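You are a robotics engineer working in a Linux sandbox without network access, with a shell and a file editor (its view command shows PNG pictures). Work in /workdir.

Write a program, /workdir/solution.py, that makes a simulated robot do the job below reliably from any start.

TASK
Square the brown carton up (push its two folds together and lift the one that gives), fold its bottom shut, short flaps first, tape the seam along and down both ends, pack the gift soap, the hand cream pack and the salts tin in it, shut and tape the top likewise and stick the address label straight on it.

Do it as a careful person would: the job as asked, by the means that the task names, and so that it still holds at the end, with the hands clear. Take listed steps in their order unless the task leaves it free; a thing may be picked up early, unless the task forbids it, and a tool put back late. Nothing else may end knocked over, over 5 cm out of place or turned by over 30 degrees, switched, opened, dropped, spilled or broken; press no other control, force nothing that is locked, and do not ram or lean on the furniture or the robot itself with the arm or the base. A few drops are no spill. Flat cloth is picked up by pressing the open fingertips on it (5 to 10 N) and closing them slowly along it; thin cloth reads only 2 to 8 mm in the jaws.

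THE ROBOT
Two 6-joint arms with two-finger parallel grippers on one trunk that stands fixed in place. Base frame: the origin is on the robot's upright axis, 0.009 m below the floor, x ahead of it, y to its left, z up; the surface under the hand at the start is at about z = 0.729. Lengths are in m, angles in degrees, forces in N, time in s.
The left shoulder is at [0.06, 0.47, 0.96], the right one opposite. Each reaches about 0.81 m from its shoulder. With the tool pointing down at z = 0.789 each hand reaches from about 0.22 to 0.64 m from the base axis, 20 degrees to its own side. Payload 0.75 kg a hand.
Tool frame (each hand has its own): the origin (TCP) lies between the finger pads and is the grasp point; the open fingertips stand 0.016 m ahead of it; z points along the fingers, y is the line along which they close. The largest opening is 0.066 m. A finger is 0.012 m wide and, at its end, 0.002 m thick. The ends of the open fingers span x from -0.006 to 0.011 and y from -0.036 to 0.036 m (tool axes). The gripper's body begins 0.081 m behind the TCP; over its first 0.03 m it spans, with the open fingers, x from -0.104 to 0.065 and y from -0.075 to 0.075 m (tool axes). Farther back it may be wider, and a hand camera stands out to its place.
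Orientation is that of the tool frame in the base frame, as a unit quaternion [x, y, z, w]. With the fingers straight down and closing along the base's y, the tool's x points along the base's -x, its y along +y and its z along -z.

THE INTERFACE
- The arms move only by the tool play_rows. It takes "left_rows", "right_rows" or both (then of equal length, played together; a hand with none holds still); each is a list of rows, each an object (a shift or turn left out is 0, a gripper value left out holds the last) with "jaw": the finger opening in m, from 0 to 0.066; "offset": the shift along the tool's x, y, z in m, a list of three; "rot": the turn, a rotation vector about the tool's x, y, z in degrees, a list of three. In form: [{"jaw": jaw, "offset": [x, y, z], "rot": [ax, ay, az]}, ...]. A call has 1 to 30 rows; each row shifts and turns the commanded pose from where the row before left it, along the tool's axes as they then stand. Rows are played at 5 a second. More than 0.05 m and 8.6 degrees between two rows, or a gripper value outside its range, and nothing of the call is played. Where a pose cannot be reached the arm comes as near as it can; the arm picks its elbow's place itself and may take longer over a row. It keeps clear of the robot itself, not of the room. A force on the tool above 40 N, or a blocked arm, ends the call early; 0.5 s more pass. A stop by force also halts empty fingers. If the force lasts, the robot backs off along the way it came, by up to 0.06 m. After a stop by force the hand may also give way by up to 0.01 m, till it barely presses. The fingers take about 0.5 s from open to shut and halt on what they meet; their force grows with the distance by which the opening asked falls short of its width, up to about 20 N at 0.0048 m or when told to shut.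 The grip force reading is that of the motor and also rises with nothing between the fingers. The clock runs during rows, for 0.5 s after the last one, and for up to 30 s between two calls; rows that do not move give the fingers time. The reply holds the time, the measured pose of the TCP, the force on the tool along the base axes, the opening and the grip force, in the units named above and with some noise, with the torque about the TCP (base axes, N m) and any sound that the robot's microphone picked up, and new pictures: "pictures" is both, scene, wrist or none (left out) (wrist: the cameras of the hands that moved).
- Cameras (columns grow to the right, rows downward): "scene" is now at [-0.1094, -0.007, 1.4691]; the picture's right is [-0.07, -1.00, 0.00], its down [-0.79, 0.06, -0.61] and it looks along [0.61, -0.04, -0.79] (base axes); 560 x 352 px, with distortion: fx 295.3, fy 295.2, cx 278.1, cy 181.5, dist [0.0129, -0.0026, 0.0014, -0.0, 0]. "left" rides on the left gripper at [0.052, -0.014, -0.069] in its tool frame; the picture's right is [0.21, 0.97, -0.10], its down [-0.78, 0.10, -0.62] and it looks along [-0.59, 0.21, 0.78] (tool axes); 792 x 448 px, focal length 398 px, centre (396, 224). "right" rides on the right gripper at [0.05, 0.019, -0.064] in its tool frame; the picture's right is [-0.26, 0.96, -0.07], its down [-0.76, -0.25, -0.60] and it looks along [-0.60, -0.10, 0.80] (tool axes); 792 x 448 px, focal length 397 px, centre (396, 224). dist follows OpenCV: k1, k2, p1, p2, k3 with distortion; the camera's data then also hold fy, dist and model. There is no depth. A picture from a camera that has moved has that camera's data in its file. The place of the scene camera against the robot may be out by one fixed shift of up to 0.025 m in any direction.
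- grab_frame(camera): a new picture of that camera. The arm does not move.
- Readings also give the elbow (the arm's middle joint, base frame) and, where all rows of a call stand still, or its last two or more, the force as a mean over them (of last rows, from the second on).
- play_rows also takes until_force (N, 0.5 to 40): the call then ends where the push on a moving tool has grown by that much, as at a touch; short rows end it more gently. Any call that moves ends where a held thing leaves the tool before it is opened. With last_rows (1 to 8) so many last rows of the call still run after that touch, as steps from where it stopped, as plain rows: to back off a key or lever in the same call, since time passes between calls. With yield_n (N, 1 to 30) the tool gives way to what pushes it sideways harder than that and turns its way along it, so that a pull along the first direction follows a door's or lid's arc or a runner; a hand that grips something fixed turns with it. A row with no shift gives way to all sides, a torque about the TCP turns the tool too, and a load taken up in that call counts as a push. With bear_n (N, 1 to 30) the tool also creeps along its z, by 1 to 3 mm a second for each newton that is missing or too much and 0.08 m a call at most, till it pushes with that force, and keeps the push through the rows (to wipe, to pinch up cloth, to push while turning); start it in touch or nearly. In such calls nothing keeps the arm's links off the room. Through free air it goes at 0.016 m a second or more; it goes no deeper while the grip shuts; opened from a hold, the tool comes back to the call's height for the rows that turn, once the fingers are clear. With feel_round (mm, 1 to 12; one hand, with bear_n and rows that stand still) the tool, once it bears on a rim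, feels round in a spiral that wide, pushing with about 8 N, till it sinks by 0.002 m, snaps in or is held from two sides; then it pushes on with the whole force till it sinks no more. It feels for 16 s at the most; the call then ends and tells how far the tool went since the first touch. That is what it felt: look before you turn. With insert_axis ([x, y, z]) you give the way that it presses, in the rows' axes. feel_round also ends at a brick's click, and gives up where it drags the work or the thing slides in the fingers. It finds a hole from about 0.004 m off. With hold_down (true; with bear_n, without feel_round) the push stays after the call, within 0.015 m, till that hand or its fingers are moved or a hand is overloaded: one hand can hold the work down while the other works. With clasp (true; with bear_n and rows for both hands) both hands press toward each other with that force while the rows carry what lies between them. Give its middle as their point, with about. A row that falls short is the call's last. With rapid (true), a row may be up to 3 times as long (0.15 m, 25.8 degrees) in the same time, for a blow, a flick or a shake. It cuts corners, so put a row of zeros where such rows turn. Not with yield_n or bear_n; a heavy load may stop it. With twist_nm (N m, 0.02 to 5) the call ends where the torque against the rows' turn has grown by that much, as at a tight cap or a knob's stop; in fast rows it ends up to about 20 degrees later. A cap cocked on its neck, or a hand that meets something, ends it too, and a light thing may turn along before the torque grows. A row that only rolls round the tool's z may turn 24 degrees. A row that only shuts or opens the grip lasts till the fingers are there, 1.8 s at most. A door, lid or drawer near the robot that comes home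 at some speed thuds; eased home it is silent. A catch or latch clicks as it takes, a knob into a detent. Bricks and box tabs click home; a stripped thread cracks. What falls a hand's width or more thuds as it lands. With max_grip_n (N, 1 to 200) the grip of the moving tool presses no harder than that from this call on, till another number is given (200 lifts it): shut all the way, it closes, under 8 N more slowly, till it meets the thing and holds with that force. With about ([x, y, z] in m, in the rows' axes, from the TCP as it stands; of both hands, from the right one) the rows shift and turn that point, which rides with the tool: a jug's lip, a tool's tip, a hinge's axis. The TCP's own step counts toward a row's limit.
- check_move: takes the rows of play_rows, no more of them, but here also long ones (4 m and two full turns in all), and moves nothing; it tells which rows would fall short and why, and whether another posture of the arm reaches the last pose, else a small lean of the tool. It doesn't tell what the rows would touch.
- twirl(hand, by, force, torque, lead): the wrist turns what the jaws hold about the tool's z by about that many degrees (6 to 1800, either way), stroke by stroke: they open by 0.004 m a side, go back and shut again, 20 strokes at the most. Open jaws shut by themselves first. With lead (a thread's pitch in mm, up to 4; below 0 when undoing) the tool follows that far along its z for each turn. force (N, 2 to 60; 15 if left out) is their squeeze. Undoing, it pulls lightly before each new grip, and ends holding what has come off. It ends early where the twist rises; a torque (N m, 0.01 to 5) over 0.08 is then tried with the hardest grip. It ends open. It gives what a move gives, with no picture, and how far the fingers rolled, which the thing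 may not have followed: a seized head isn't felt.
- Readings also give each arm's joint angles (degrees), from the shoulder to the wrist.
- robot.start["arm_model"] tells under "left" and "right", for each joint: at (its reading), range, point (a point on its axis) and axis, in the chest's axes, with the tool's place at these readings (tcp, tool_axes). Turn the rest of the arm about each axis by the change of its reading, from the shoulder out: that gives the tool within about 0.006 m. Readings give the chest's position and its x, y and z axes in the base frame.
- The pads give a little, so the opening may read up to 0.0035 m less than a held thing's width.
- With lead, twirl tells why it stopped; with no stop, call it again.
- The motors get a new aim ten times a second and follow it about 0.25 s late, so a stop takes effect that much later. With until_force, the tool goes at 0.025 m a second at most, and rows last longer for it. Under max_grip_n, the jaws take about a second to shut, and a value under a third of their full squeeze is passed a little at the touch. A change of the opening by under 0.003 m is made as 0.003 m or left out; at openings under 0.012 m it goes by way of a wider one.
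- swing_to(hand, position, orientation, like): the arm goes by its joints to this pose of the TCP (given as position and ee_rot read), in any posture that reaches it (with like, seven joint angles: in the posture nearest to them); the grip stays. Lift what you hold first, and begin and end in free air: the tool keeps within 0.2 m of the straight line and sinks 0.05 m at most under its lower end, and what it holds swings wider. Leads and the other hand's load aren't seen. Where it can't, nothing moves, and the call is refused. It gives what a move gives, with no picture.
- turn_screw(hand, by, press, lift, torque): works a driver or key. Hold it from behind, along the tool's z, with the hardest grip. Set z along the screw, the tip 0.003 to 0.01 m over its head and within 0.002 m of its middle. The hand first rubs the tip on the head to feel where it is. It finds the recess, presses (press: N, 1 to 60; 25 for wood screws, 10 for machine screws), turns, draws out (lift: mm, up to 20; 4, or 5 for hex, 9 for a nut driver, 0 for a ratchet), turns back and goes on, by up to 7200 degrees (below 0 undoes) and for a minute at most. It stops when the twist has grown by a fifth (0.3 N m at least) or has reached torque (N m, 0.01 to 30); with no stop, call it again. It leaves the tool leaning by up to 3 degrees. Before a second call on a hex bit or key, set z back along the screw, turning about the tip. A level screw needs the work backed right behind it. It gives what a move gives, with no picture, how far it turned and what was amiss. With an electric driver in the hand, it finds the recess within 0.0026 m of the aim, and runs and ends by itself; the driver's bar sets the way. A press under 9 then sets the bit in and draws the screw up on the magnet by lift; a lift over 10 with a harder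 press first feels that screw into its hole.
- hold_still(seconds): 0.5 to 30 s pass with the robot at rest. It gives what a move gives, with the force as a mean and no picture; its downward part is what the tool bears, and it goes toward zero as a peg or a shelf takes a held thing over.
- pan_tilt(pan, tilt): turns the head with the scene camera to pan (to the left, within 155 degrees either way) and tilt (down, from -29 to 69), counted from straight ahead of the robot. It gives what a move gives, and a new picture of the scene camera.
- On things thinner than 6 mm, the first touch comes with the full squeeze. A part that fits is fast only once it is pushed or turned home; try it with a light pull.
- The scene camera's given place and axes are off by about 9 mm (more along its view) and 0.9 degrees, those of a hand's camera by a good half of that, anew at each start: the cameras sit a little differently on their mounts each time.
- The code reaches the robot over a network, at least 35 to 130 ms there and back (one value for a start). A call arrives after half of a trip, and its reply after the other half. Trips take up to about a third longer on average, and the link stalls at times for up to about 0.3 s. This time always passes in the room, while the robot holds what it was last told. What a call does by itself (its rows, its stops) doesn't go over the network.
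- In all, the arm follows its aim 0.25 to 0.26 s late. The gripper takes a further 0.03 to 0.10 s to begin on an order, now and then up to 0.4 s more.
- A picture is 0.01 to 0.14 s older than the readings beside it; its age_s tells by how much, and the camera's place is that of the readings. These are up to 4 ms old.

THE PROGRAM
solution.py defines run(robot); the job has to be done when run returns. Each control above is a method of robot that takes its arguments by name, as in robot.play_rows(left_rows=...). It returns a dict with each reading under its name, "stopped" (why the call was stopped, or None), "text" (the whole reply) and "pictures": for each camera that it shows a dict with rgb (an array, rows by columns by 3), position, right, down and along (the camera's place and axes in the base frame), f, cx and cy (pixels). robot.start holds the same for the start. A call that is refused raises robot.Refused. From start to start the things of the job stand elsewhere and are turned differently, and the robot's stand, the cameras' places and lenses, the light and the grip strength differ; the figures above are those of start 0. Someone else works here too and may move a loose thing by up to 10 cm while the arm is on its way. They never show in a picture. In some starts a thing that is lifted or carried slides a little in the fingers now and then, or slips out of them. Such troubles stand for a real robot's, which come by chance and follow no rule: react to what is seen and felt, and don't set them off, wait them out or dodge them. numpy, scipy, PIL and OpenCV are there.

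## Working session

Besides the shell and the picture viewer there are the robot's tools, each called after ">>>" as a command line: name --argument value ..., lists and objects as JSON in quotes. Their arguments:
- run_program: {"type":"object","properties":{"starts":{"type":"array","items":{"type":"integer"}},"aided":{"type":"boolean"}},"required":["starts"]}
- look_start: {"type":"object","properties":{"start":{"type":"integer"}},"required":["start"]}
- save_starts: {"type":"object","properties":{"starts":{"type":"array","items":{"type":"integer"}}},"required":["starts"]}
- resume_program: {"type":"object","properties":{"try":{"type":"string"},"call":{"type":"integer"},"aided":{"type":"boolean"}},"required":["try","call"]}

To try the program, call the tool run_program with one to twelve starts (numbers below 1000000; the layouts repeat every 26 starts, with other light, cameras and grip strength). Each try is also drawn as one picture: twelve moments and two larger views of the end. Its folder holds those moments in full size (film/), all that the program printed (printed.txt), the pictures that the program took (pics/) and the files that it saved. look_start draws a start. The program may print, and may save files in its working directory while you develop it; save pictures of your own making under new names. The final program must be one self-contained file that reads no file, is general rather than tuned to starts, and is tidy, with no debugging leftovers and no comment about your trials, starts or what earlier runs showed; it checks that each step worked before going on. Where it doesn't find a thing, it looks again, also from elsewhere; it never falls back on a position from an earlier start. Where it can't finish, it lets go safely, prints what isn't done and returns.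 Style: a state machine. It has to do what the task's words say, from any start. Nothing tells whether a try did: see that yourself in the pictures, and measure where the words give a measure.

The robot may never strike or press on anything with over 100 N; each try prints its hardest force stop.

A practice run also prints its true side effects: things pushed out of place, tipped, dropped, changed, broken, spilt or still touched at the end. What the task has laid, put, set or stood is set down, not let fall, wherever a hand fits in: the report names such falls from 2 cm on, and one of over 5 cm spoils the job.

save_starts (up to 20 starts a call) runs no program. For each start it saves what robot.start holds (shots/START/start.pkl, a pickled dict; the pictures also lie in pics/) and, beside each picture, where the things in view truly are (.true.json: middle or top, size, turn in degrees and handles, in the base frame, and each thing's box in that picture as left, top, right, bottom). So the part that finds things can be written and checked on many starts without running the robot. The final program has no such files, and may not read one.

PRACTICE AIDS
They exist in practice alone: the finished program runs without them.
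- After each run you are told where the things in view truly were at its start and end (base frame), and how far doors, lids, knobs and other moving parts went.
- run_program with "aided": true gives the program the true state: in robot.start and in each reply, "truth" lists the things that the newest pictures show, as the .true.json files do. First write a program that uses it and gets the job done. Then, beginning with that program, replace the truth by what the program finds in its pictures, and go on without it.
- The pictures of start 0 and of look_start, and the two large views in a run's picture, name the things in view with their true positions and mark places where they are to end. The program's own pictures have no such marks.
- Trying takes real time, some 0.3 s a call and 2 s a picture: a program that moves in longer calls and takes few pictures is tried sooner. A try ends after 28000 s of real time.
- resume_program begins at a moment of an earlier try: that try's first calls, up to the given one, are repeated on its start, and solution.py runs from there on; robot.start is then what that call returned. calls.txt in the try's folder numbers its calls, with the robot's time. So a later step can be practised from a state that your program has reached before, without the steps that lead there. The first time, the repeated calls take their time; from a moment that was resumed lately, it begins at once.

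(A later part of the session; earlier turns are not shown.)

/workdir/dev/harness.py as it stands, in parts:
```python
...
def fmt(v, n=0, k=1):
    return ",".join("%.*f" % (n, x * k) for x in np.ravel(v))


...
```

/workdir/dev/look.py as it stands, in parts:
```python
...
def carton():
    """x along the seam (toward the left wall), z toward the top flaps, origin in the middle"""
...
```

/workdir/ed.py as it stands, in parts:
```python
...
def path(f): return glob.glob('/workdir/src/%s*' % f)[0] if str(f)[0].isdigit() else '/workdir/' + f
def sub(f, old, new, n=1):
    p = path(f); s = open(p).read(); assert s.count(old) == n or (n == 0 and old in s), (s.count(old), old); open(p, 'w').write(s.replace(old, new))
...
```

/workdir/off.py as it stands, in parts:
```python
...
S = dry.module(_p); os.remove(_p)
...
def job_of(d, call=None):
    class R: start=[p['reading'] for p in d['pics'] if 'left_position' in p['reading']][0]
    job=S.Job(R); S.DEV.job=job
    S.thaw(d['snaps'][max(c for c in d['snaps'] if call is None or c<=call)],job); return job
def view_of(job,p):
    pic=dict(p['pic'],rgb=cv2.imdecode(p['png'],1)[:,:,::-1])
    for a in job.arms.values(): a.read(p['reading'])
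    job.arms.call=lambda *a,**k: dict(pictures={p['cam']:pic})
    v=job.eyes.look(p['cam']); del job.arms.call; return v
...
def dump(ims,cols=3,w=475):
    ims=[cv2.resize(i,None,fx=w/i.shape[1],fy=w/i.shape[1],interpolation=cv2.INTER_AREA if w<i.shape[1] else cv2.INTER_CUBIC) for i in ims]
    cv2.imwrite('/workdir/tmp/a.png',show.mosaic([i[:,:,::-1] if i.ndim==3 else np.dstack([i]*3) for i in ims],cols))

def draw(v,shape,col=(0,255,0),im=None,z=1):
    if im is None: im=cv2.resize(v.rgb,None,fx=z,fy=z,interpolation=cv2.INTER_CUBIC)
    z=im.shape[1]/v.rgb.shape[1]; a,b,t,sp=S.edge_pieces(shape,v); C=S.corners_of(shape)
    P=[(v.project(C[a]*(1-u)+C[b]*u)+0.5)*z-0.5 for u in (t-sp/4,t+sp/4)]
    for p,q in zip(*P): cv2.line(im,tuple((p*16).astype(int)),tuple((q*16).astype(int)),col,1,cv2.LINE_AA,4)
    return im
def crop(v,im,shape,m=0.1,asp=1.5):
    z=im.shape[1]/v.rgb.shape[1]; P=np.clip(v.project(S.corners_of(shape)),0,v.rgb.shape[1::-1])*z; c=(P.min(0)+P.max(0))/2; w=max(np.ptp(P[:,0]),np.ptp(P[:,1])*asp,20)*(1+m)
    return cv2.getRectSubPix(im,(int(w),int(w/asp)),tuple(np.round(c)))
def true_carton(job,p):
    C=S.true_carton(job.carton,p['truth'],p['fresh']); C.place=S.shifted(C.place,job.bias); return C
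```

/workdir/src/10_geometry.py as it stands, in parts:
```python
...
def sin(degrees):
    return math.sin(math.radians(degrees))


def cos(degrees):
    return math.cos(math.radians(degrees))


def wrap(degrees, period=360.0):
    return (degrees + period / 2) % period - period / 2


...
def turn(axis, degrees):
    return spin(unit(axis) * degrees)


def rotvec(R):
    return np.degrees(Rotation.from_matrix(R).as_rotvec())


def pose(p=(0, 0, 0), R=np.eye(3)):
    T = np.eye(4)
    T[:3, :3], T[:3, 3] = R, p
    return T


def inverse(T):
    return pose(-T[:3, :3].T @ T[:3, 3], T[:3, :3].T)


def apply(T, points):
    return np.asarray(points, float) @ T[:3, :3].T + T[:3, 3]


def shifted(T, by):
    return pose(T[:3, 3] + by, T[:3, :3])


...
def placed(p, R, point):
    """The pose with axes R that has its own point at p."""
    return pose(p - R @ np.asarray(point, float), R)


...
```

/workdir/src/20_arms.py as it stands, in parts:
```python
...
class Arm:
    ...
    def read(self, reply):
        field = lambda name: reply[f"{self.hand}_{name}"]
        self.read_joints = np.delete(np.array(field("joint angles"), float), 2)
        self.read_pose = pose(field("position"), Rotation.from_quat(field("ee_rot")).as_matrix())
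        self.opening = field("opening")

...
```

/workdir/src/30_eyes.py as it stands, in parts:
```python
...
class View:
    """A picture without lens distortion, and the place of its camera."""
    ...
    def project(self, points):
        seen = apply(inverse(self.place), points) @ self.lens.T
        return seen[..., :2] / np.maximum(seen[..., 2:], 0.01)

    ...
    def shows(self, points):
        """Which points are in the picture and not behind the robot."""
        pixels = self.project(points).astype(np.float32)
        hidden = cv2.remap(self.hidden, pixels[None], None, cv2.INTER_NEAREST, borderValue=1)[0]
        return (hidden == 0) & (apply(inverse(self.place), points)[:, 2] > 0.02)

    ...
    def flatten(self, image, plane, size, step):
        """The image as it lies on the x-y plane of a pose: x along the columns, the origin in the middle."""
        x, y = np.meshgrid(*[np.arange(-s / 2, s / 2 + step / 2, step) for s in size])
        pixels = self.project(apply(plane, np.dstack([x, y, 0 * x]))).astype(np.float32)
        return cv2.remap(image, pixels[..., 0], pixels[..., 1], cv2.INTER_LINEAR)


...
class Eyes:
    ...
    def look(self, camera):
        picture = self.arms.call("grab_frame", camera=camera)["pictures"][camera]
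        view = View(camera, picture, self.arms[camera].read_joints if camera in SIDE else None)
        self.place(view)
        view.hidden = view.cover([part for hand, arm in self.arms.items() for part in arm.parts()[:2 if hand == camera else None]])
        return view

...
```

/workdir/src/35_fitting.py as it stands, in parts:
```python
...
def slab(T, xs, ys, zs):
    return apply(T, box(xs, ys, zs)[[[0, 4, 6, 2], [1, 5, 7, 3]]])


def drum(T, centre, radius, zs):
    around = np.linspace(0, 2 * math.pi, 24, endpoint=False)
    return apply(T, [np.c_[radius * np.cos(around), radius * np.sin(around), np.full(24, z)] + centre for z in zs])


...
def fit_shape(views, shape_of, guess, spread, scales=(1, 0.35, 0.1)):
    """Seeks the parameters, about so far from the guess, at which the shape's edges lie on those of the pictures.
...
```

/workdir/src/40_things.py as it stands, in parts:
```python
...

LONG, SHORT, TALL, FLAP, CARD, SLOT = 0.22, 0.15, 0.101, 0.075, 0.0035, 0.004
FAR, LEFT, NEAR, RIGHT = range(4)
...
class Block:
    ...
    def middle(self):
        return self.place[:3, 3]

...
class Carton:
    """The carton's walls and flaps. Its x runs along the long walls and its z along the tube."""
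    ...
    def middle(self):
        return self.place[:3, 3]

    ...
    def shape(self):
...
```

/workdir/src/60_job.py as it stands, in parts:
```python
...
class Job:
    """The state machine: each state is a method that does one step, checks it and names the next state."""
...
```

```bash
cd /workdir && ls runs | tr '\n' ' ' | tail -c 900; cat > cases.py <<'E'
from off import *
import functools, copy
rec=functools.lru_cache(4)(record)
def carton_cases(run):
    d=rec(run); P=d['pics']; out=[]
    for i,p in enumerate(P):
        if p['cam']=='scene' and ':' not in p['tag'] and i and P[i-1]['call']==p['call']-1 and ':' not in P[i-1]['tag'] and P[i-1]['cam']!='scene' and p['tag'] not in('','calibrate'):
            k=2 if P[i-2]['call']==p['call']-2 and ':' not in P[i-2]['tag'] else 1
            out.append((run,p['call'],p['tag'],list(range(i-k,i+1))))
    return out
def load(case):
    run,call,tag,idx=case; d=rec(run); job=job_of(d,d['pics'][idx[0]]['call'])
    views=[view_of(job,d['pics'][i]) for i in idx]
    return job,views,true_carton(job,d['pics'][idx[-1]])
E
./py - <<'E'
from cases import *
for r in ['74:%d'%s for s in (0,3,4,7,11,15,17,20)]:
    print(r,' '.join('%d:%s'%(c[1],c[2][:7]) for c in carton_cases(r)))
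for c in carton_cases('74:7')+carton_cases('74:3'):
    job,views,T=load(c); C=job.carton; D=S.inverse(C.place)@T.place
    print(c[2][:10],S.fmt(D[:3,3],0,1e3),S.fmt(S.rotvec(D[:3,:3])),'a',S.fmt([C.angle,T.angle]),S.fmt(T.flaps[0]),'|',S.fmt(T.flaps[1]),'z',S.fmt(T.middle[2]-job.table,1,1e3))
E
```

```text
15_start19 016_start19 017_start19 018_start19 019_start19 020_start19 021_start19 022_start19 023_start19 024_start19 025_start19 026_start19 027_start19 028_start19 029_start19 030_start19 031_start19 032_start19 033_start19 034_start19 035_start19 036_start19 037_start19 038_start19 039_start19 040_start19 041_start19 042_start19 043_start19 044_start19 045_start19 046_start19 046_start3 046_start8 047_start12 047_start19 047_start22 047_start5 048_start10 048_start22 049_start22 050_start22 051_start22 052_start22 053_start22 054_start22 055_start22 056_start22 057_start22 058_start22 059_start22 060_start22 061_start1 061_start2 061_start3 061_start4 062_start1 063_start1 064_start1 065_start1 066_start1 067_start1 068_start1 069_start1 070_start1 071_start1 072_start1 073_start1 074_start0 074_start11 074_start15 074_start17 074_start20 074_start3 074_start4 074_start7 075_start23 74:0 71:make_ro 81:make_ro 91:make_ro 95:square_ 133:stand_u 148:fold_sh 174:fold_lo 186:fold_lo 218:take_gu
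74:3 71:make_ro 81:make_ro 91:make_ro 95:square_ 133:stand_u 148:fold_sh 174:fold_lo 186:fold_lo 218:take_gu 308:check_t 315:turn_ov 343:pack 373:pack 404:pack 435:fold_sh 447:fold_sh 474:fold_lo 486:fold_lo 517:take_gu 607:check_t 625:lay_lab
74:4 71:make_ro 81:make_ro 91:make_ro 95:square_ 133:stand_u
74:7 71:make_ro 81:make_ro 85:square_ 123:stand_u 138:fold_sh 164:fold_lo 176:fold_lo 208:take_gu 302:check_t 309:turn_ov 336:pack 367:pack 396:pack 425:fold_sh 437:fold_sh 464:fold_lo 476:fold_lo 507:take_gu 599:check_t 619:lay_lab
74:11 71:make_ro 82:make_ro 92:make_ro 96:square_ 133:stand_u
74:15 71:make_ro 81:make_ro 85:square_ 123:stand_u 138:fold_sh 164:fold_lo 176:fold_lo 207:take_gu 297:check_t 304:turn_ov 333:pack 368:pack 398:pack 427:fold_sh 438:fold_sh 465:fold_lo 477:fold_lo 508:take_gu 598:check_t 617:lay_lab
74:17 71:make_ro 81:make_ro 91:make_ro 95:square_ 133:stand_u
74:20 71:make_ro 81:make_ro 91:make_ro 95:square_ 133:stand_u 148:fold_sh 174:fold_lo 186:fold_lo 218:take_gu 312:check_t 319:turn_ov 348:pack 383:pack 414:pack 447:fold_sh 459:fold_sh 486:fold_lo 498:fold_lo 529:take_gu 617:check_t 636:lay_lab
make_room 0,-3,0 0,0,0 a 2,2 0,0,-0,0 | 0,0,-0,0 z 5.9
make_room -5,0,7 0,0,-0 a 2,2 0,0,-0,0 | 0,0,-0,0 z 6.0
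square_up 0,0,0 0,0,0 a 2,2 0,0,-0,0 | 0,0,-0,0 z 6.0
stand_up -15,-1,-7 -0,0,-0 a 92,92 0,0,-0,0 | 1,0,-0,0 z 78.0
fold_short 8,-5,-0 -0,0,-1 a 88,95 1,0,-0,-1 | 0,0,-0,0 z 126.0
fold_long_ -2,-2,0 -0,0,-1 a 95,93 1,0,-0,-0 | 98,0,99,-2 z 126.0
fold_long_ -4,1,0 -0,0,-1 a 93,93 1,0,-0,-0 | 93,0,94,0 z 126.0
take_gun 2,-4,0 -0,-0,-2 a 93,92 1,0,-0,0 | 90,90,91,90 z 126.3
check_tape 0,0,-0 0,0,0 a 92,93 1,0,-0,0 | 90,90,91,90 z 126.0
turn_over 0,0,0 0,0,0 a 93,93 1,0,-0,0 | 90,90,91,90 z 126.0
pack -4,-1,-2 0,-0,-0 a 87,87 90,90,90,90 | -0,0,1,0 z 52.0
pack -9,3,0 0,-0,1 a 87,87 90,90,90,90 | -0,0,-1,0 z 52.0
pack 5,-4,0 0,0,-3 a 87,87 90,90,90,90 | -0,0,-1,-1 z 52.0
fold_short -3,1,0 0,0,-0 a 87,87 90,90,90,90 | -0,0,-2,-1 z 52.0
fold_short -3,-1,0 -0,0,5 a 87,87 90,90,90,90 | -0,0,-2,-1 z 52.0
fold_long_ -2,-0,0 0,0,-0 a 87,87 90,90,90,90 | 82,0,79,-1 z 52.0
fold_long_ -2,1,0 -0,-0,-3 a 87,88 90,90,90,90 | 82,0,78,-0 z 52.0
take_gun 1,-1,0 -0,0,-0 a 88,88 90,90,90,90 | 90,90,90,89 z 52.0
check_tape 0,0,0 0,0,0 a 88,88 90,90,90,90 | 90,90,90,90 z 52.0
lay_label 0,0,0 0,0,0 a 88,88 90,90,90,90 | 90,90,90,90 z 52.0
make_room -0,0,0 0,0,-0 a 2,2 0,0,-0,0 | 0,0,-0,0 z 6.9
make_room -11,0,3 0,9,0 a 2,2 0,0,-0,0 | 0,0,-0,0 z 6.9
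make_room -6,0,3 0,8,-0 a 2,2 0,0,-0,0 | 0,0,-0,0 z 6.9
square_up 0,0,0 0,0,0 a 2,2 0,0,-0,0 | 0,0,-0,0 z 6.9
stand_up -19,1,-7 -0,0,-0 a 92,92 -0,0,0,0 | 1,0,0,0 z 79.0
fold_short 4,0,1 -0,0,-1 a 88,95 1,0,0,-0 | -0,0,0,0 z 127.0
fold_long_ -1,-3,0 0,0,-2 a 95,93 1,1,0,0 | 96,0,97,-2 z 127.0
fold_long_ 1,6,0 -0,0,-2 a 93,93 1,1,0,0 | 92,0,93,-1 z 127.0
take_gun 3,0,0 -0,-0,-2 a 93,93 1,1,0,0 | 90,90,91,90 z 127.3
check_tape -1,-1,-0 0,0,0 a 93,93 1,1,0,1 | 90,90,91,90 z 127.0
turn_over -0,0,0 -0,-0,0 a 93,93 1,1,0,1 | 90,90,91,90 z 127.0
pack 2,-0,-1 0,-0,0 a 87,87 90,90,90,90 | 0,1,1,0 z 53.0
pack -4,1,0 0,0,0 a 87,87 90,90,90,90 | 0,1,1,0 z 53.0
pack 3,-4,0 -0,0,-2 a 87,87 90,90,90,90 | 0,1,1,-1 z 53.0
fold_short 2,-4,0 0,0,-1 a 87,87 90,90,90,90 | 0,1,-0,-1 z 53.0
fold_short -7,2,0 -0,0,3 a 87,87 90,90,90,90 | 0,1,-0,-1 z 53.0
fold_long_ 3,0,0 0,0,-0 a 87,87 90,90,90,90 | 83,0,76,-1 z 53.0
fold_long_ -3,2,0 -0,0,-3 a 87,87 90,90,90,90 | 83,0,76,-0 z 53.0
take_gun 2,-2,0 0,0,-1 a 87,87 90,90,90,90 | 90,89,90,90 z 53.0
check_tape -0,0,0 0,0,0 a 87,87 90,90,90,90 | 90,90,90,90 z 53.0
lay_label 0,0,0 0,0,0 a 87,87 90,90,90,90 | 90,90,90,90 z 53.0
```

```bash
cd /workdir && cat > t1.py <<'E'
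from cases import *
import time
def fitter(carton):
    def varied(x):
        o=S.Carton(S.placed(carton.middle+x[:3],S.turn(S.EZ,x[3]),carton.middle)@carton.place,x[4]); o.flaps=np.array([carton.flaps[0],x[5:9]]); return o
    return varied
rng=np.random.default_rng(1)
for c in carton_cases(sys.argv[1])[1:]:
    job,views,T=load(c); f=fitter(T); x0=np.r_[0,0,0,0,T.angle,T.flaps[1]]
    sp=np.r_[0.012,0.012,0.002,4,3 if T.angle>20 else .5,[5 if T.angle>20 else .5]*4]
    t=time.time(); x,s=S.fit_shape(views,lambda x:f(x).shape(),x0+sp*rng.normal(0,1,9),sp); t=time.time()-t
    e=x-x0; print(c[2][:10],S.fmt(e[:3],1,1e3),S.fmt(e[3:5],1),S.fmt(e[5:]),'s%.2f t%.1f'%(s,t))
E
./py t1.py 74:7
```

```text
make_room 4.5,-0.7,-1.4 0.4,0.4 0,-0,0,0 s0.69 t0.2
square_up 4.5,-0.5,-0.8 0.5,0.3 -0,-0,0,0 s0.70 t0.2
stand_up 4.8,0.7,0.1 0.4,0.0 2,-1,-4,-4 s0.69 t0.2
fold_short 5.6,0.9,0.9 0.5,0.3 2,-0,1,0 s0.74 t0.2
fold_long_ 4.6,0.6,0.9 0.4,-0.2 2,-0,2,0 s0.71 t0.2
fold_long_ 5.0,0.2,1.4 0.5,-0.0 2,-0,3,0 s0.69 t0.2
take_gun 6.0,0.4,-1.2 0.6,-0.6 1,0,6,-1 s0.58 t0.1
check_tape 4.6,1.4,-1.0 0.7,-0.6 -9,-2,7,-1 s0.52 t0.2
turn_over 4.7,0.9,-0.8 0.5,-0.4 -8,2,-1,2 s0.53 t0.2
pack 5.9,-0.1,0.8 0.8,0.4 1,-0,0,0 s0.78 t0.2
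pack 5.8,0.0,0.6 0.6,0.4 -1,0,0,0 s0.73 t0.2
pack 5.7,-0.4,1.0 0.3,0.3 0,-0,0,0 s0.78 t0.1
fold_short 5.4,-0.5,1.1 0.4,0.2 1,-0,0,0 s0.76 t0.1
fold_short 5.7,-0.5,1.1 0.5,-0.1 -9,-1,15,0 s0.68 t0.1
fold_long_ 5.5,-0.3,0.5 0.5,0.4 2,-0,2,0 s0.77 t0.1
fold_long_ 5.3,-0.1,0.5 0.4,-0.0 1,0,1,1 s0.76 t0.1
take_gun 5.9,-0.0,-1.5 0.5,0.2 -4,5,-1,-0 s0.54 t0.1
check_tape 5.6,0.7,-1.5 0.2,-0.2 -11,-2,10,-2 s0.56 t0.1
lay_label 5.0,2.0,0.2 0.0,-0.1 6,-2,4,-0 s0.65 t0.1
```

```bash
cd /workdir && cat > t2.py <<'E'
from cases import *
def fitter(carton):
    def varied(x):
        S.LONG,S.SHORT,S.TALL,S.FLAP,S.SLOT,S.CARD=x[9:]
        o=S.Carton(S.placed(carton.middle+x[:3],S.turn(S.EZ,x[3]),carton.middle)@carton.place,x[4]); o.flaps=np.array([carton.flaps[0],x[5:9]]); return o
    return varied
D=(0.22,0.15,0.101,0.075,0.004,0.0035)
for r in sys.argv[1:]:
  E={}
  for c in carton_cases(r)[1:]:
    S.LONG,S.SHORT,S.TALL,S.FLAP,S.SLOT,S.CARD=D
    job,views,T=load(c); f=fitter(T); x0=np.r_[0,0,0,0,T.angle,T.flaps[1],D]
    sp=np.r_[0.006,0.006,0.002,1,1 if T.angle>20 else .5,[1]*4,[0.002]*5,0.0005]
    x,s=S.fit_shape(views,lambda x:f(x).shape(),x0,sp,(1,.5,.5,.3,.3,.2))
    E.setdefault('flat' if T.angle<20 else 'shut' if T.flaps[1,1]>50 else 'open',[]).append(np.r_[(x-x0)[[0,1,2,9,10,11,12,13,14]]*1e3,s])
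  for k,e in E.items(): print(r,k,S.fmt(np.median(e,0),1))
E
./py t2.py 74:7 74:3 74:15 74:20
```

```text
74:7 flat 6.2,-0.1,-1.4,0.0,0.2,-2.6,2.9,-1.5,0.4,0.8
74:7 open 5.3,0.1,0.6,0.5,0.5,0.5,-0.3,-0.4,-0.5,0.8
74:7 shut 5.5,0.4,0.4,0.7,1.2,-1.3,0.4,-1.1,-0.8,0.6
74:3 flat 1.2,1.2,-1.6,0.0,0.3,-3.0,2.8,-1.6,0.5,0.8
74:3 open 1.1,1.6,-0.7,0.7,0.2,-0.3,1.2,-0.4,-0.4,0.8
74:3 shut 0.9,1.5,-0.9,0.3,2.2,-0.9,0.1,-0.8,-0.6,0.7
74:15 flat 8.3,-2.2,-1.1,-0.1,0.3,-1.9,2.6,-1.5,0.1,0.8
74:15 open 7.3,-1.8,-0.3,0.3,0.5,-0.4,0.8,-0.4,-0.5,0.8
74:15 shut 7.0,-1.6,-1.0,0.1,1.7,-0.5,0.0,-1.5,-0.5,0.7
74:20 flat 5.7,-1.0,-1.5,0.0,0.5,-3.2,3.3,-1.4,0.4,0.7
74:20 open 4.8,-1.2,-0.5,0.9,0.7,-0.5,1.2,-0.7,-0.6,0.8
74:20 shut 4.7,-1.1,0.1,0.5,2.1,-2.0,1.8,-1.2,-0.7,0.6
```

```bash
cd /workdir && ./py - <<'E'
from cases import *
for r in ('74:15','74:7','74:3','74:20'):
    d=rec(r); A=[];b=[]
    for p in d['pics']:
        if p['tag'] in('pack:shut','pack:up','pack:in') and p['cam']=='left':
            job=job_of(d,p['call']); view_of(job,p); a=job.arms['left']
            name=[n for n in S.BERTHS if n not in job.packed][0]
            c=p['truth'][name]['centre']; y=S.apply(S.inverse(a.pose),c)[1]
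            if a.opening>0.02 and abs(y)<0.015: A.append(a.pose[:2,1]); b.append(y)
    print(r,' '.join('%s>%.1f'%(S.fmt(a,1),y*1e3) for a,y in zip(A,b)), np.linalg.lstsq(np.array(A),-np.array(b))[0]*1e3)
E
```

```text
74:15 -1.0,-0.2>9.3 -1.0,-0.2>7.5 0.5,-0.9>-5.1 0.2,-1.0>-3.2 0.2,-1.0>-3.1 1.0,0.2>-6.9 [ 8.3823 -1.4319]
74:7 0.8,0.6>-0.9 0.8,0.6>-1.1 0.5,-0.9>-3.8 0.3,-0.9>-0.1 0.3,-0.9>-1.3 1.0,0.1>-4.9 0.5,-0.8>-0.8 0.5,-0.8>-1.4 1.0,0.0>-5.0 [ 3.3731 -0.3894]
74:3 0.6,-0.8>-0.2 0.6,-0.8>-0.3 0.5,-0.9>-0.3 0.2,-1.0>0.8 0.2,-1.0>0.8 1.0,0.1>-1.3 0.2,1.0>-1.6 0.2,1.0>-0.8 1.0,0.0>-1.2 [1.3212 0.8968]
74:20 -0.8,-0.6>3.5 -0.8,-0.6>3.7 0.5,-0.9>-3.8 -1.0,-0.2>6.3 -1.0,-0.1>2.1 -1.0,-0.2>5.1 -1.0,-0.2>5.6 1.0,0.1>-5.2 [ 5.2242 -1.191 ]
```

```bash
cd /workdir && ./py - <<'E'
from cases import *
import glob
for f in sorted(glob.glob('runs/*/dev.pkl')):
    if os.path.getsize(f)>5e6:
        l=open(f.replace('dev.pkl','log.txt')).read()
        if '] scene' in l and '] cal' in l: print(f[5:-8].replace('_start',':'),end=' ')
d=rec('74:20'); job=job_of(d,70)
V=[view_of(job,p) for p in d['pics'] if p['tag']=='calibrate']
print(len(V),[v.camera[0] for v in V])
dump([v.rgb for v in V if v.camera!='scene'],4,380)
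E
ls shots | tr '\n' ' '
```

```text
048:10 048:22 061:1 061:2 061:3 061:4 074:0 074:11 074:15 074:17 074:20 074:3 074:4 074:7 22 ['s', 's', 'l', 'l', 'l', 'l', 'l', 'l', 'l', 'l', 'l', 'l', 'r', 'r', 'r', 'r', 'r', 'r', 'r', 'r', 'r', 'r']
0 1 10 11 12 13 14 15 16 17 18 19 2 20 21 22 23 24 25 29 3 4 41 46 5 6 67 7 8 9 
```

View /workdir/tmp/a.png

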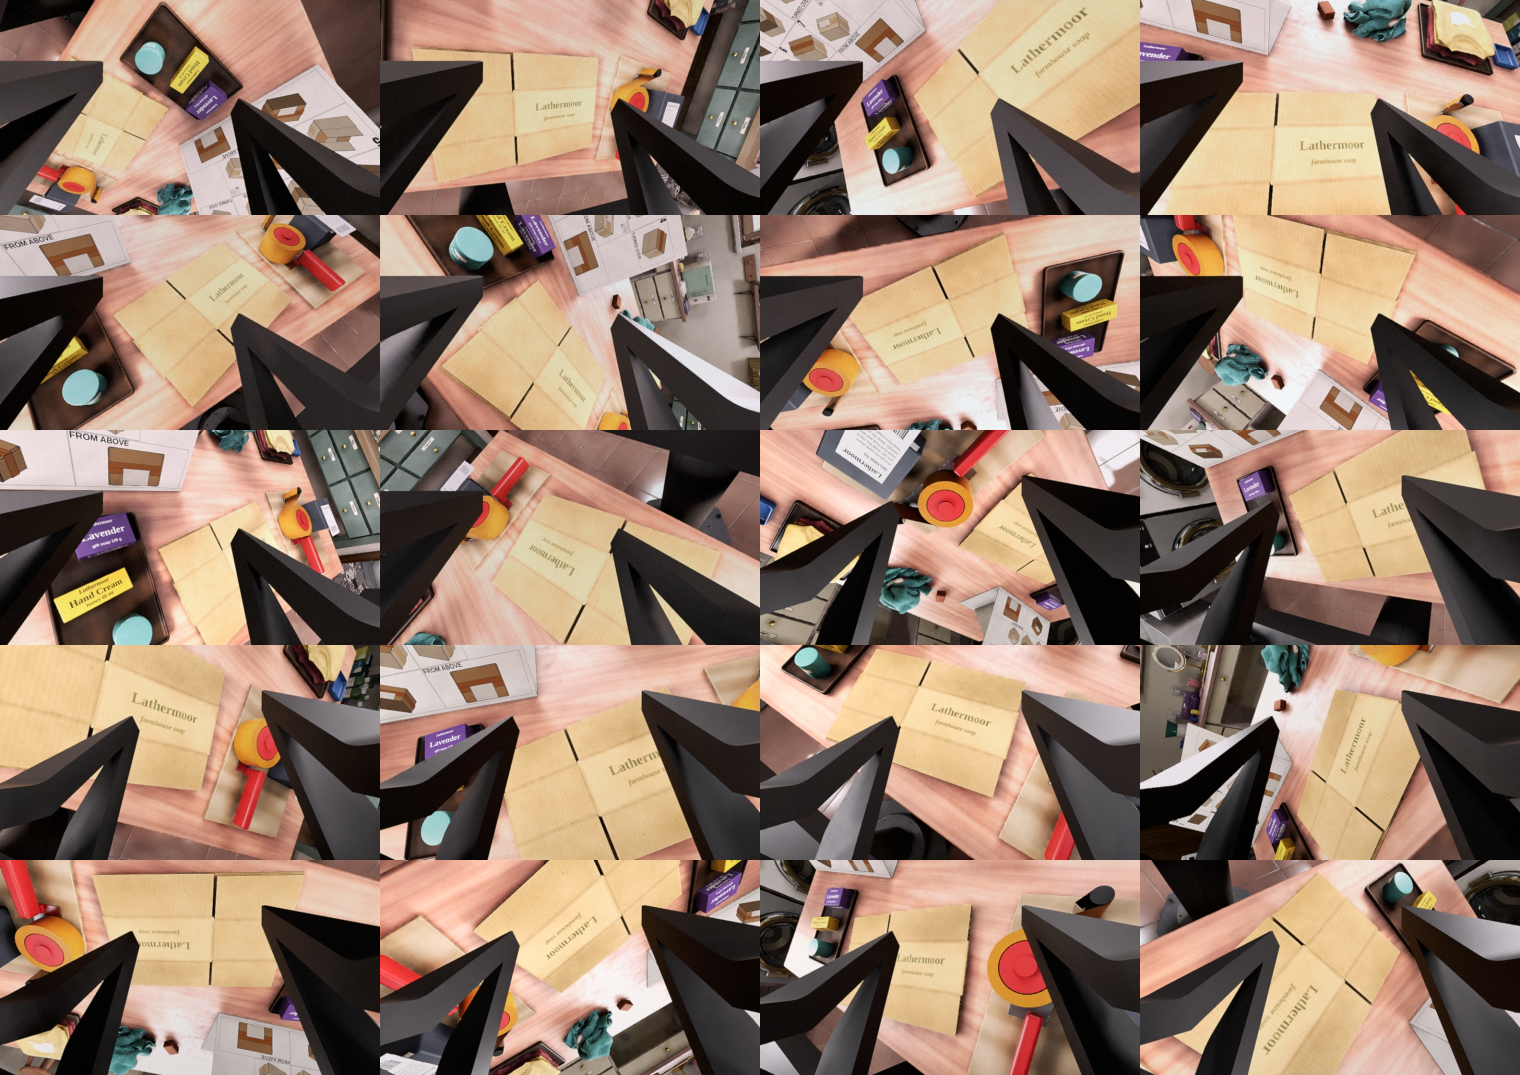

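```bash
cd /workdir && ls shots/3 shots/3/pics && cat >> cases.py <<'E'
import json,glob
RUNS='48:10 48:22 61:1 61:2 61:3 61:4 74:0 74:11 74:15 74:17 74:20 74:7'.split()
def shot(s):
    st=pickle.load(open('shots/%s/start.pkl'%s,'rb')); T={}
    for f in glob.glob('shots/%s/pics/*.true.json'%s):
        j=json.load(open(f)); T.update({t['name']:t for t in (j if isinstance(j,list) else j['things'])})
    V={c:S.View(c,p) for c,p in st['pictures'].items()}
    return st,V,T
E
./py - <<'E'
from cases import *
R={}
for s in sorted(os.listdir('shots'),key=int):
    st,V,T=shot(s)
    class Ro: start=st
    job=S.Job(Ro)
    for cam in V:
      job.arms.call=lambda *a,**k: st; v=job.eyes.look(cam)
      hsv=cv2.cvtColor(v.rgb.astype(np.float32)/255,cv2.COLOR_RGB2HSV)
      for n,t,off,r in (('soap','gift soap',None,.012),('cream','hand cream pack',None,.01),('tin','salts tin',None,.01),('handle','red tape gun',(-.09,-.018,0),.003),('core','red tape gun',(.036,.009,.029),.015),('label','address label',None,.02),('carton','brown carton',(0,0,0),.04),('feeder','red tape gun',(.08,-.145,.046),.005)):
        if t not in T: continue
        t=T[t]; p=S.apply(S.pose(t['centre'],S.turn(S.EZ,t.get('yaw',0))),off or (0,0,t['size'][2]/2))
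        P=p+np.mgrid[-r:r:7j,-r:r:7j,0:0:1j].reshape(3,-1).T
        if v.shows(P).all():
            px=np.round(v.project(P)).astype(int); c=np.median(v.rgb[px[:,1],px[:,0]],0)
            h=cv2.cvtColor(np.float32([[c]])/255,cv2.COLOR_RGB2HSV)[0,0]; h[0]=S.wrap(h[0]-130)+130
            R.setdefault(n,[]).append(h)
for n,h in R.items():
    h=np.array(h); print(n,len(h),*[S.fmt(np.percentile(h[:,k],[0,10,50,90,100]),0,[1,100,100][k]) for k in range(3)])
E
```

```text
shots/3:
pics
start.pkl

shots/3/pics:
000_left.json
000_left.png
000_left.true.json
000_right.json
000_right.png
000_right.true.json
000_scene.json
000_scene.png
000_scene.true.json
soap 53 -44,16,272,287,299 17,26,36,46,52 12,43,69,82,91
cream 57 -5,24,52,59,85 30,54,65,74,85 11,31,87,99,100
tin 56 20,41,175,189,201 5,24,40,49,82 16,33,68,88,99
label 22 -34,0,42,233,253 0,0,5,12,17 64,80,94,100,100
carton 27 25,31,36,44,51 30,32,40,49,52 67,78,86,94,100
handle 41 -4,0,6,35,53 21,30,50,88,96 37,54,74,97,100
core 23 -10,-6,7,31,47 32,41,47,60,65 63,76,87,98,100
feeder 12 21,26,34,222,300 1,11,18,30,35 39,41,85,98,100
```

```bash
cd /workdir && ./py - <<'E'
from cases import *
ims=[]
for s in sorted(os.listdir('shots'),key=int):
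    st,V,T=shot(s); v=V['scene']
    ims.append(v.flatten(v.rgb,S.pose((0.47,0,0.76),S.turn(S.EZ,-90)@S.turn(S.EX,180)),(1.25,0.55),0.003))
dump(ims,4,390)
E
```

```text
(no output)
```

View /workdir/tmp/a.png

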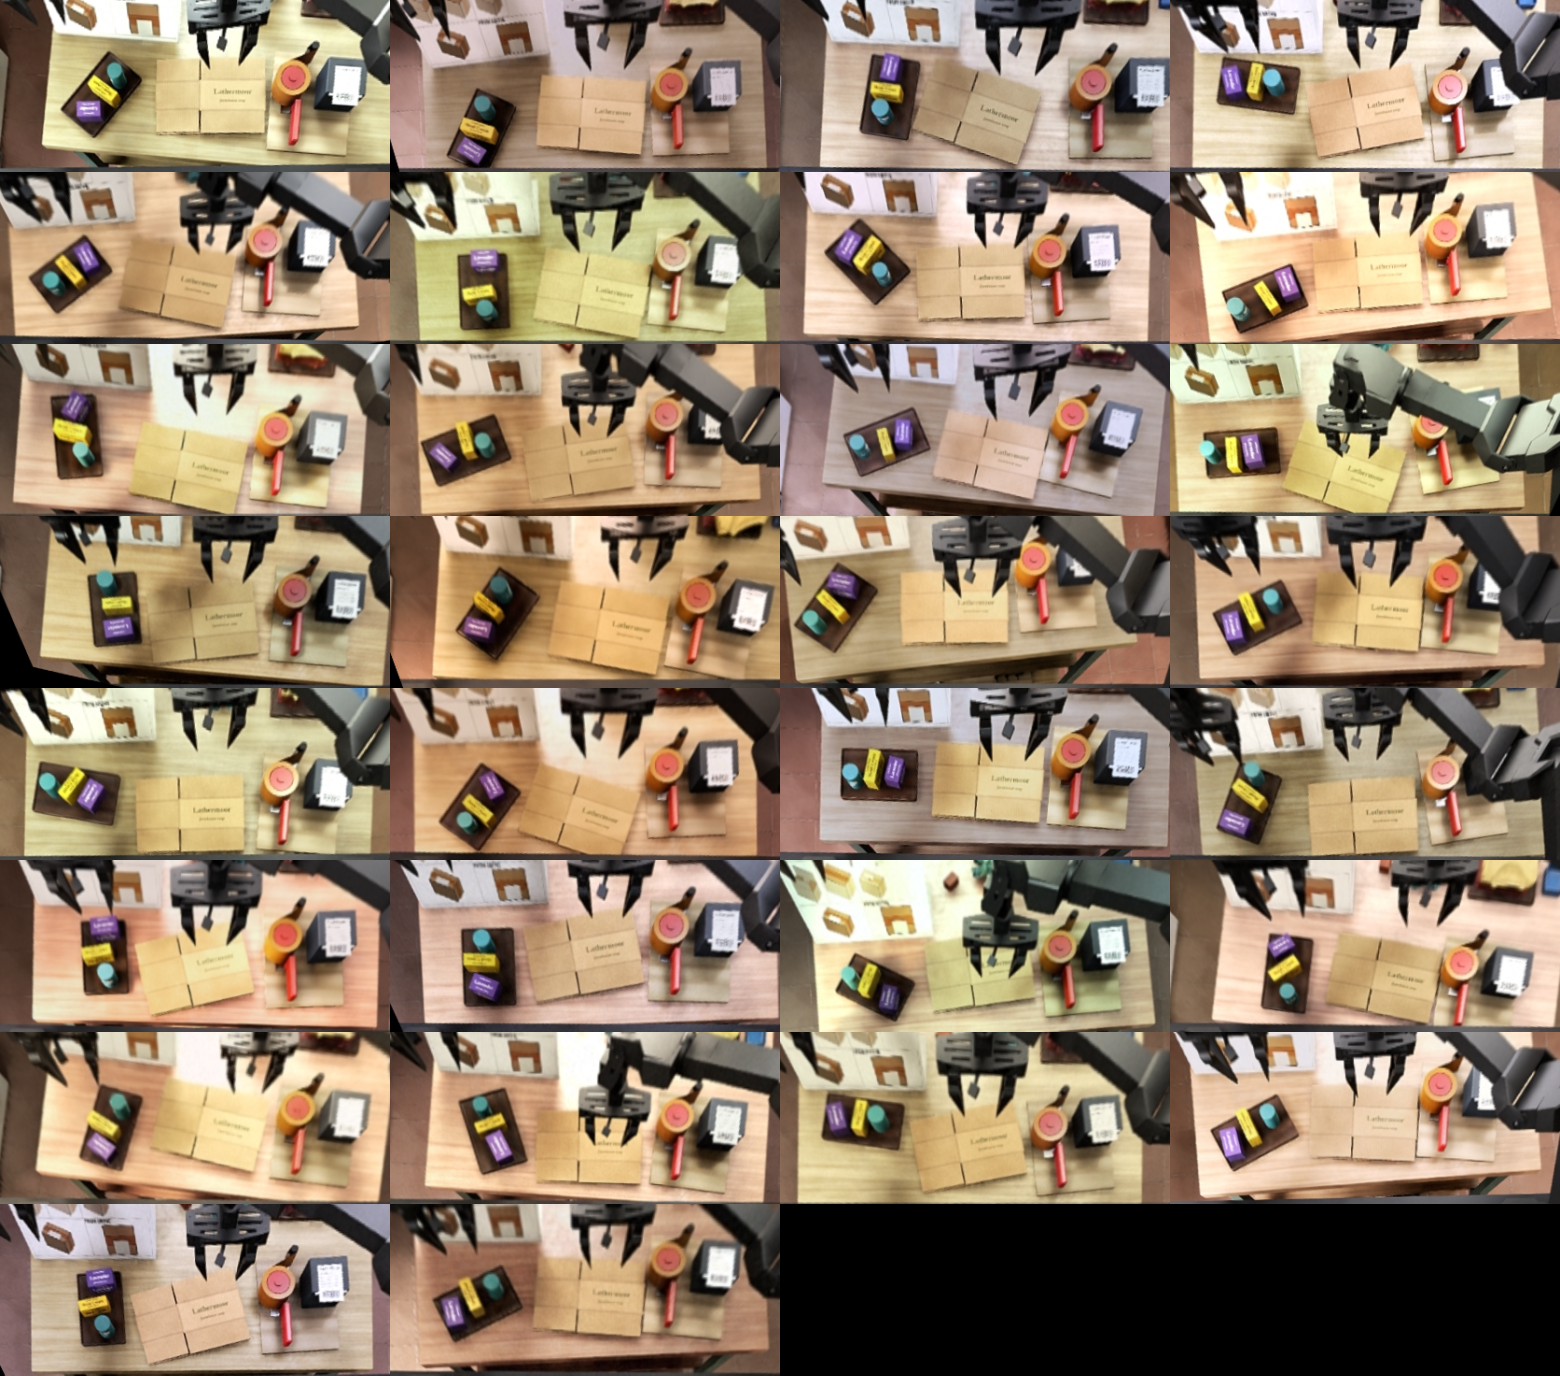

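```bash
cd /workdir && ./py - <<'E'
from ed import *
sub(40,"0.075, 0.0035, 0.004","0.0755, 0.0035, 0.003")
E
cat > t3.py <<'E'
from cases import *
def gshape(T,p=np.zeros(14)):
    return [S.slab(T,(-0.1535+p[0],-0.02+p[1]),(-0.029+p[2],-0.007+p[3]),(-0.02+p[4],0.012+p[5])),S.drum(T,S.ROLL,0.053+p[6],(-0.024+p[7],0.024+p[8])),S.drum(T,S.ROLL,0.036+p[9],(0.02,0.025+p[10])),S.drum(T,S.ROLLER,0.0123+p[11],(-0.024+p[12],0.024+p[13]))]
if __name__=='__main__':
  ims=[]
  for r in ('74:3',):
    d=rec(r); job=job_of(d,75)
    P=[p for p in d['pics'] if p['tag']=='calibrate']; P=[P[i] for i in (12,14,20,6)]+[p for p in d['pics'] if p['tag'].startswith('take_gun') and p['cam']=='right'][1:3]
    for p in P:
        v=view_of(job,p); sh=gshape(S.shifted(job.gun,(.001,.0015,0))); ims.append(crop(v,draw(v,sh,z=2),sh))
  dump(ims,3,520)
E
./py t3.py
```

```text
(no output)
```

View /workdir/tmp/a.png

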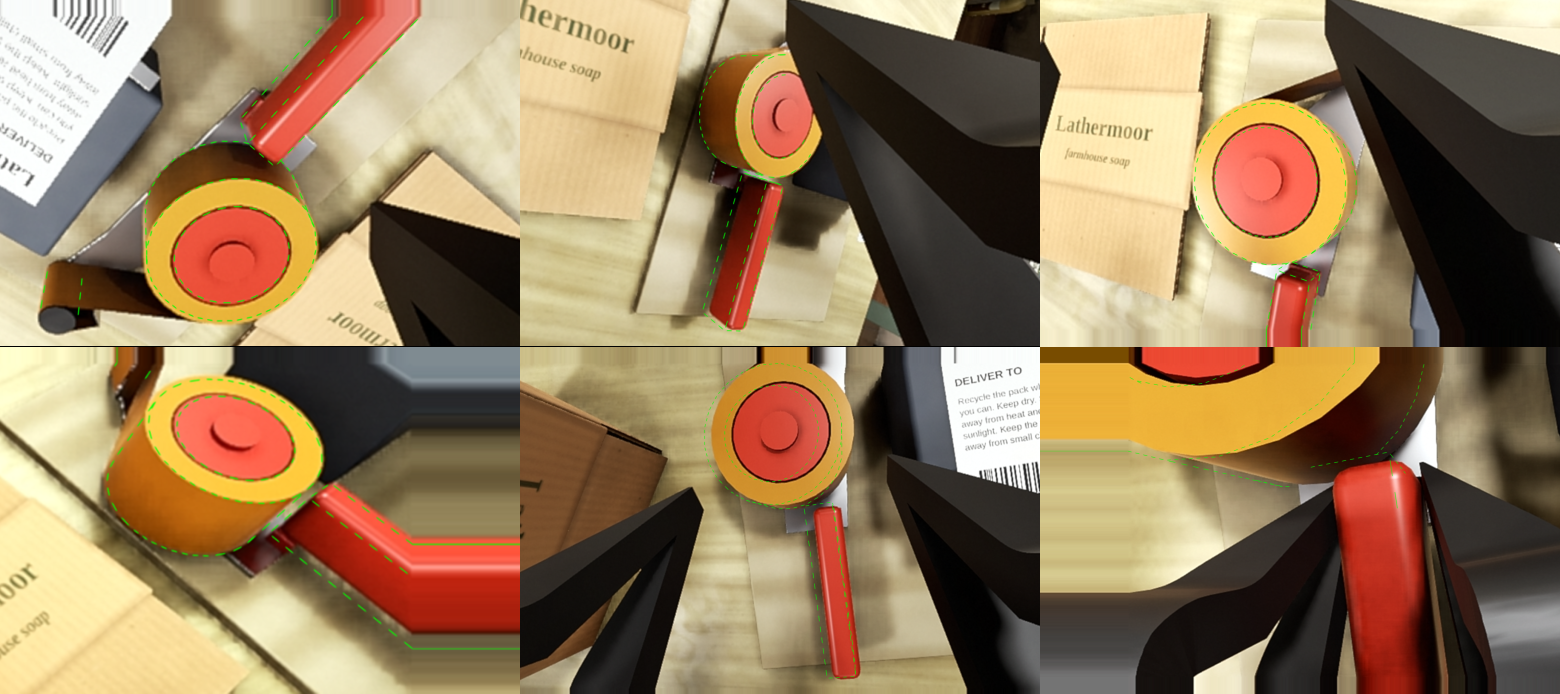

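```bash
cd /workdir && ./py - <<'E'
from ed import *
sub(35,'''    around = np.linspace(0, 2 * math.pi, 24, endpoint=False)
    return apply(T, [np.c_[radius * np.cos(around), radius * np.sin(around), np.full(24, z)] + centre for z in zs])''',
'''    around = np.linspace(0, 2 * math.pi, sides, endpoint=False)
    return apply(T, [np.c_[radius * np.cos(around), radius * np.sin(around), np.full(sides, z)] + centre for z in zs])''')
sub(35,"def drum(T, centre, radius, zs):","def drum(T, centre, radius, zs, sides=24):")
E
sed -i 's/0.024+p\[13\]))\]/0.024+p[13]),12),S.drum(T,S.ROLL,0.013+p[14],(0.024,0.029+p[15]),12)]/; s/np.zeros(14)/np.zeros(16)/' t3.py
./py - <<'E'
from t3 import *
E=[]
for r in RUNS:
    d=rec(r); job=job_of(d,75)
    P=[p for p in d['pics'] if p['tag']=='calibrate'][1:]; V=[view_of(job,p) for p in P]; t=P[-1]['truth']['red tape gun']
    G=S.pose(t['centre']+job.bias,S.turn(S.EZ,t['yaw']))
    f=lambda x:gshape(G@S.pose((x[0],x[1],0),S.turn(S.EZ,x[2])),x[3:])
    x,s=S.fit_shape(V,f,np.zeros(19),np.r_[.006,.006,1,[.001]*16])
    x,s=S.fit_shape(V,f,x,np.r_[.001,.001,.01,[.003]*16],(1,.5,.5,.3,.3,.2))
    E.append(x*1e3); print(r,S.fmt(x[:2],1,1e3),'%.1f %.2f'%(x[2],s),end='; ')
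print(); print(S.fmt(np.median(E,0)[3:],1)); print(S.fmt(np.std(E,0)[3:],1))
print({k:v for k,v in P[-1]['truth'].items() if k in('tape board','address label','order tray')})
E
```

```text
48:10 0.3,-6.5 -1.2 0.81; 48:22 2.7,0.4 -0.6 0.81; 61:1 -1.4,-1.7 -0.5 0.85; 61:2 -1.6,-4.3 -0.9 0.89; 61:3 1.9,1.2 0.4 0.81; 61:4 1.3,1.0 0.4 0.85; 74:0 -3.5,-4.3 -0.5 0.86; 74:11 -6.4,2.2 0.5 0.86; 74:15 6.7,-1.7 -0.6 0.86; 74:17 1.0,3.5 0.2 0.82; 74:20 4.4,-2.0 -0.2 0.80; 74:7 7.7,0.9 0.7 0.80; 
1.2,-2.5,0.5,-0.6,3.5,0.7,1.3,0.6,0.8,1.5,-0.2,-0.3,-0.3,2.2,1.2,-0.5
0.8,1.9,0.7,0.9,2.6,0.9,0.2,0.6,0.4,0.9,0.4,0.2,0.7,0.9,0.2,0.3
{'address label': {'name': 'address label', 'centre': [0.542, -0.44, 0.8], 'size': [0.076, 0.114, 0.0], 'yaw': -86.0, 'tilt': 0, 'foot_top_z': [0.799, 0.8]}, 'order tray': {'name': 'order tray', 'centre': [0.38, 0.322, 0.723], 'size': [0.156, 0.261, 0.013], 'yaw': 22.0, 'tilt': 0, 'foot_top_z': [0.717, 0.729]}, 'tape board': {'name': 'tape board', 'centre': [0.531, -0.37, 0.721], 'size': [0.27, 0.33, 0.008], 'yaw': -86.0, 'tilt': 0, 'foot_top_z': [0.717, 0.725]}}
```

```bash
cd /workdir && ./py - <<'E'
from cases import *
def bshape(T,p=np.zeros(12)):
    return [S.slab(T,(-0.165,0.165),(-0.135,0.135),(-0.004,0.004)),S.slab(T,(-0.027+p[0],0.093+p[1]),(-0.129+p[2],-0.011+p[3]),(0.004,0.078+p[4])),S.slab(T,(-0.0515+p[5],0.0625+p[6]),(-0.108+p[7],-0.032+p[8]),(0.0785+p[9],0.079+p[9]))]
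E=[];ims=[]
for r in RUNS:
    d=rec(r); job=job_of(d,75)
    P=[p for p in d['pics'] if p['tag']=='calibrate'][1:]; t=P[-1]['truth']['tape board']
    V=[view_of(job,p) for p in P]
    G=S.pose(t['centre']+job.bias,S.turn(S.EZ,S.wrap(t['yaw']+90,180)))
    f=lambda x:bshape(G@S.pose((x[0],x[1],0),S.turn(S.EZ,x[2])),x[3:])
    x,s=S.fit_shape(V,f,np.zeros(13),np.r_[.006,.006,1,[.001]*10])
    x,s=S.fit_shape(V,f,x,np.r_[.001,.001,.01,[.003]*10],(1,.5,.5,.3,.3,.2))
    E.append(x*1e3); print(r,S.fmt(x[:2],1,1e3),'%.1f %.2f'%(x[2],s),end='; ')
    if r in('74:7','74:20'):
      for p in [P[0]]+[p for p in d['pics'] if p['tag'] in('take_label:high','take_label:hover')]+[p for p in d['pics'] if p['tag'] in('lay_label:hover',)]:
        v=view_of(job,p); sh=f(x); im=draw(v,sh,z=2); ims.append(crop(v,im,sh) if p is P[0] else im)
print(); print(S.fmt(np.median(E,0)[3:],1)); print(S.fmt(np.std(E,0)[3:],1)); dump(ims,3,480)
E
```

```text
48:10 -0.6,-6.9 -1.2 0.68; 48:22 1.4,0.1 -0.8 0.79; 61:1 -3.2,-2.2 -0.5 0.68; 61:2 -3.1,-4.0 -1.1 0.77; 61:3 0.7,0.8 0.2 0.71; 61:4 1.4,1.2 0.5 0.78; 74:0 -4.8,-4.8 -0.3 0.78; 74:11 -6.5,0.9 0.4 0.73; 74:15 5.2,-2.0 -0.7 0.73; 74:17 -0.3,3.4 0.3 0.67; 74:20 4.1,-2.4 -0.3 0.68; 74:7 7.6,-0.2 0.6 0.69; 
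0.3,-3.6,0.0,0.1,-1.2,-0.9,1.2,-0.7,0.5,0.6
3.2,0.6,1.1,1.0,0.8,0.7,1.0,0.7,0.6,0.8
```

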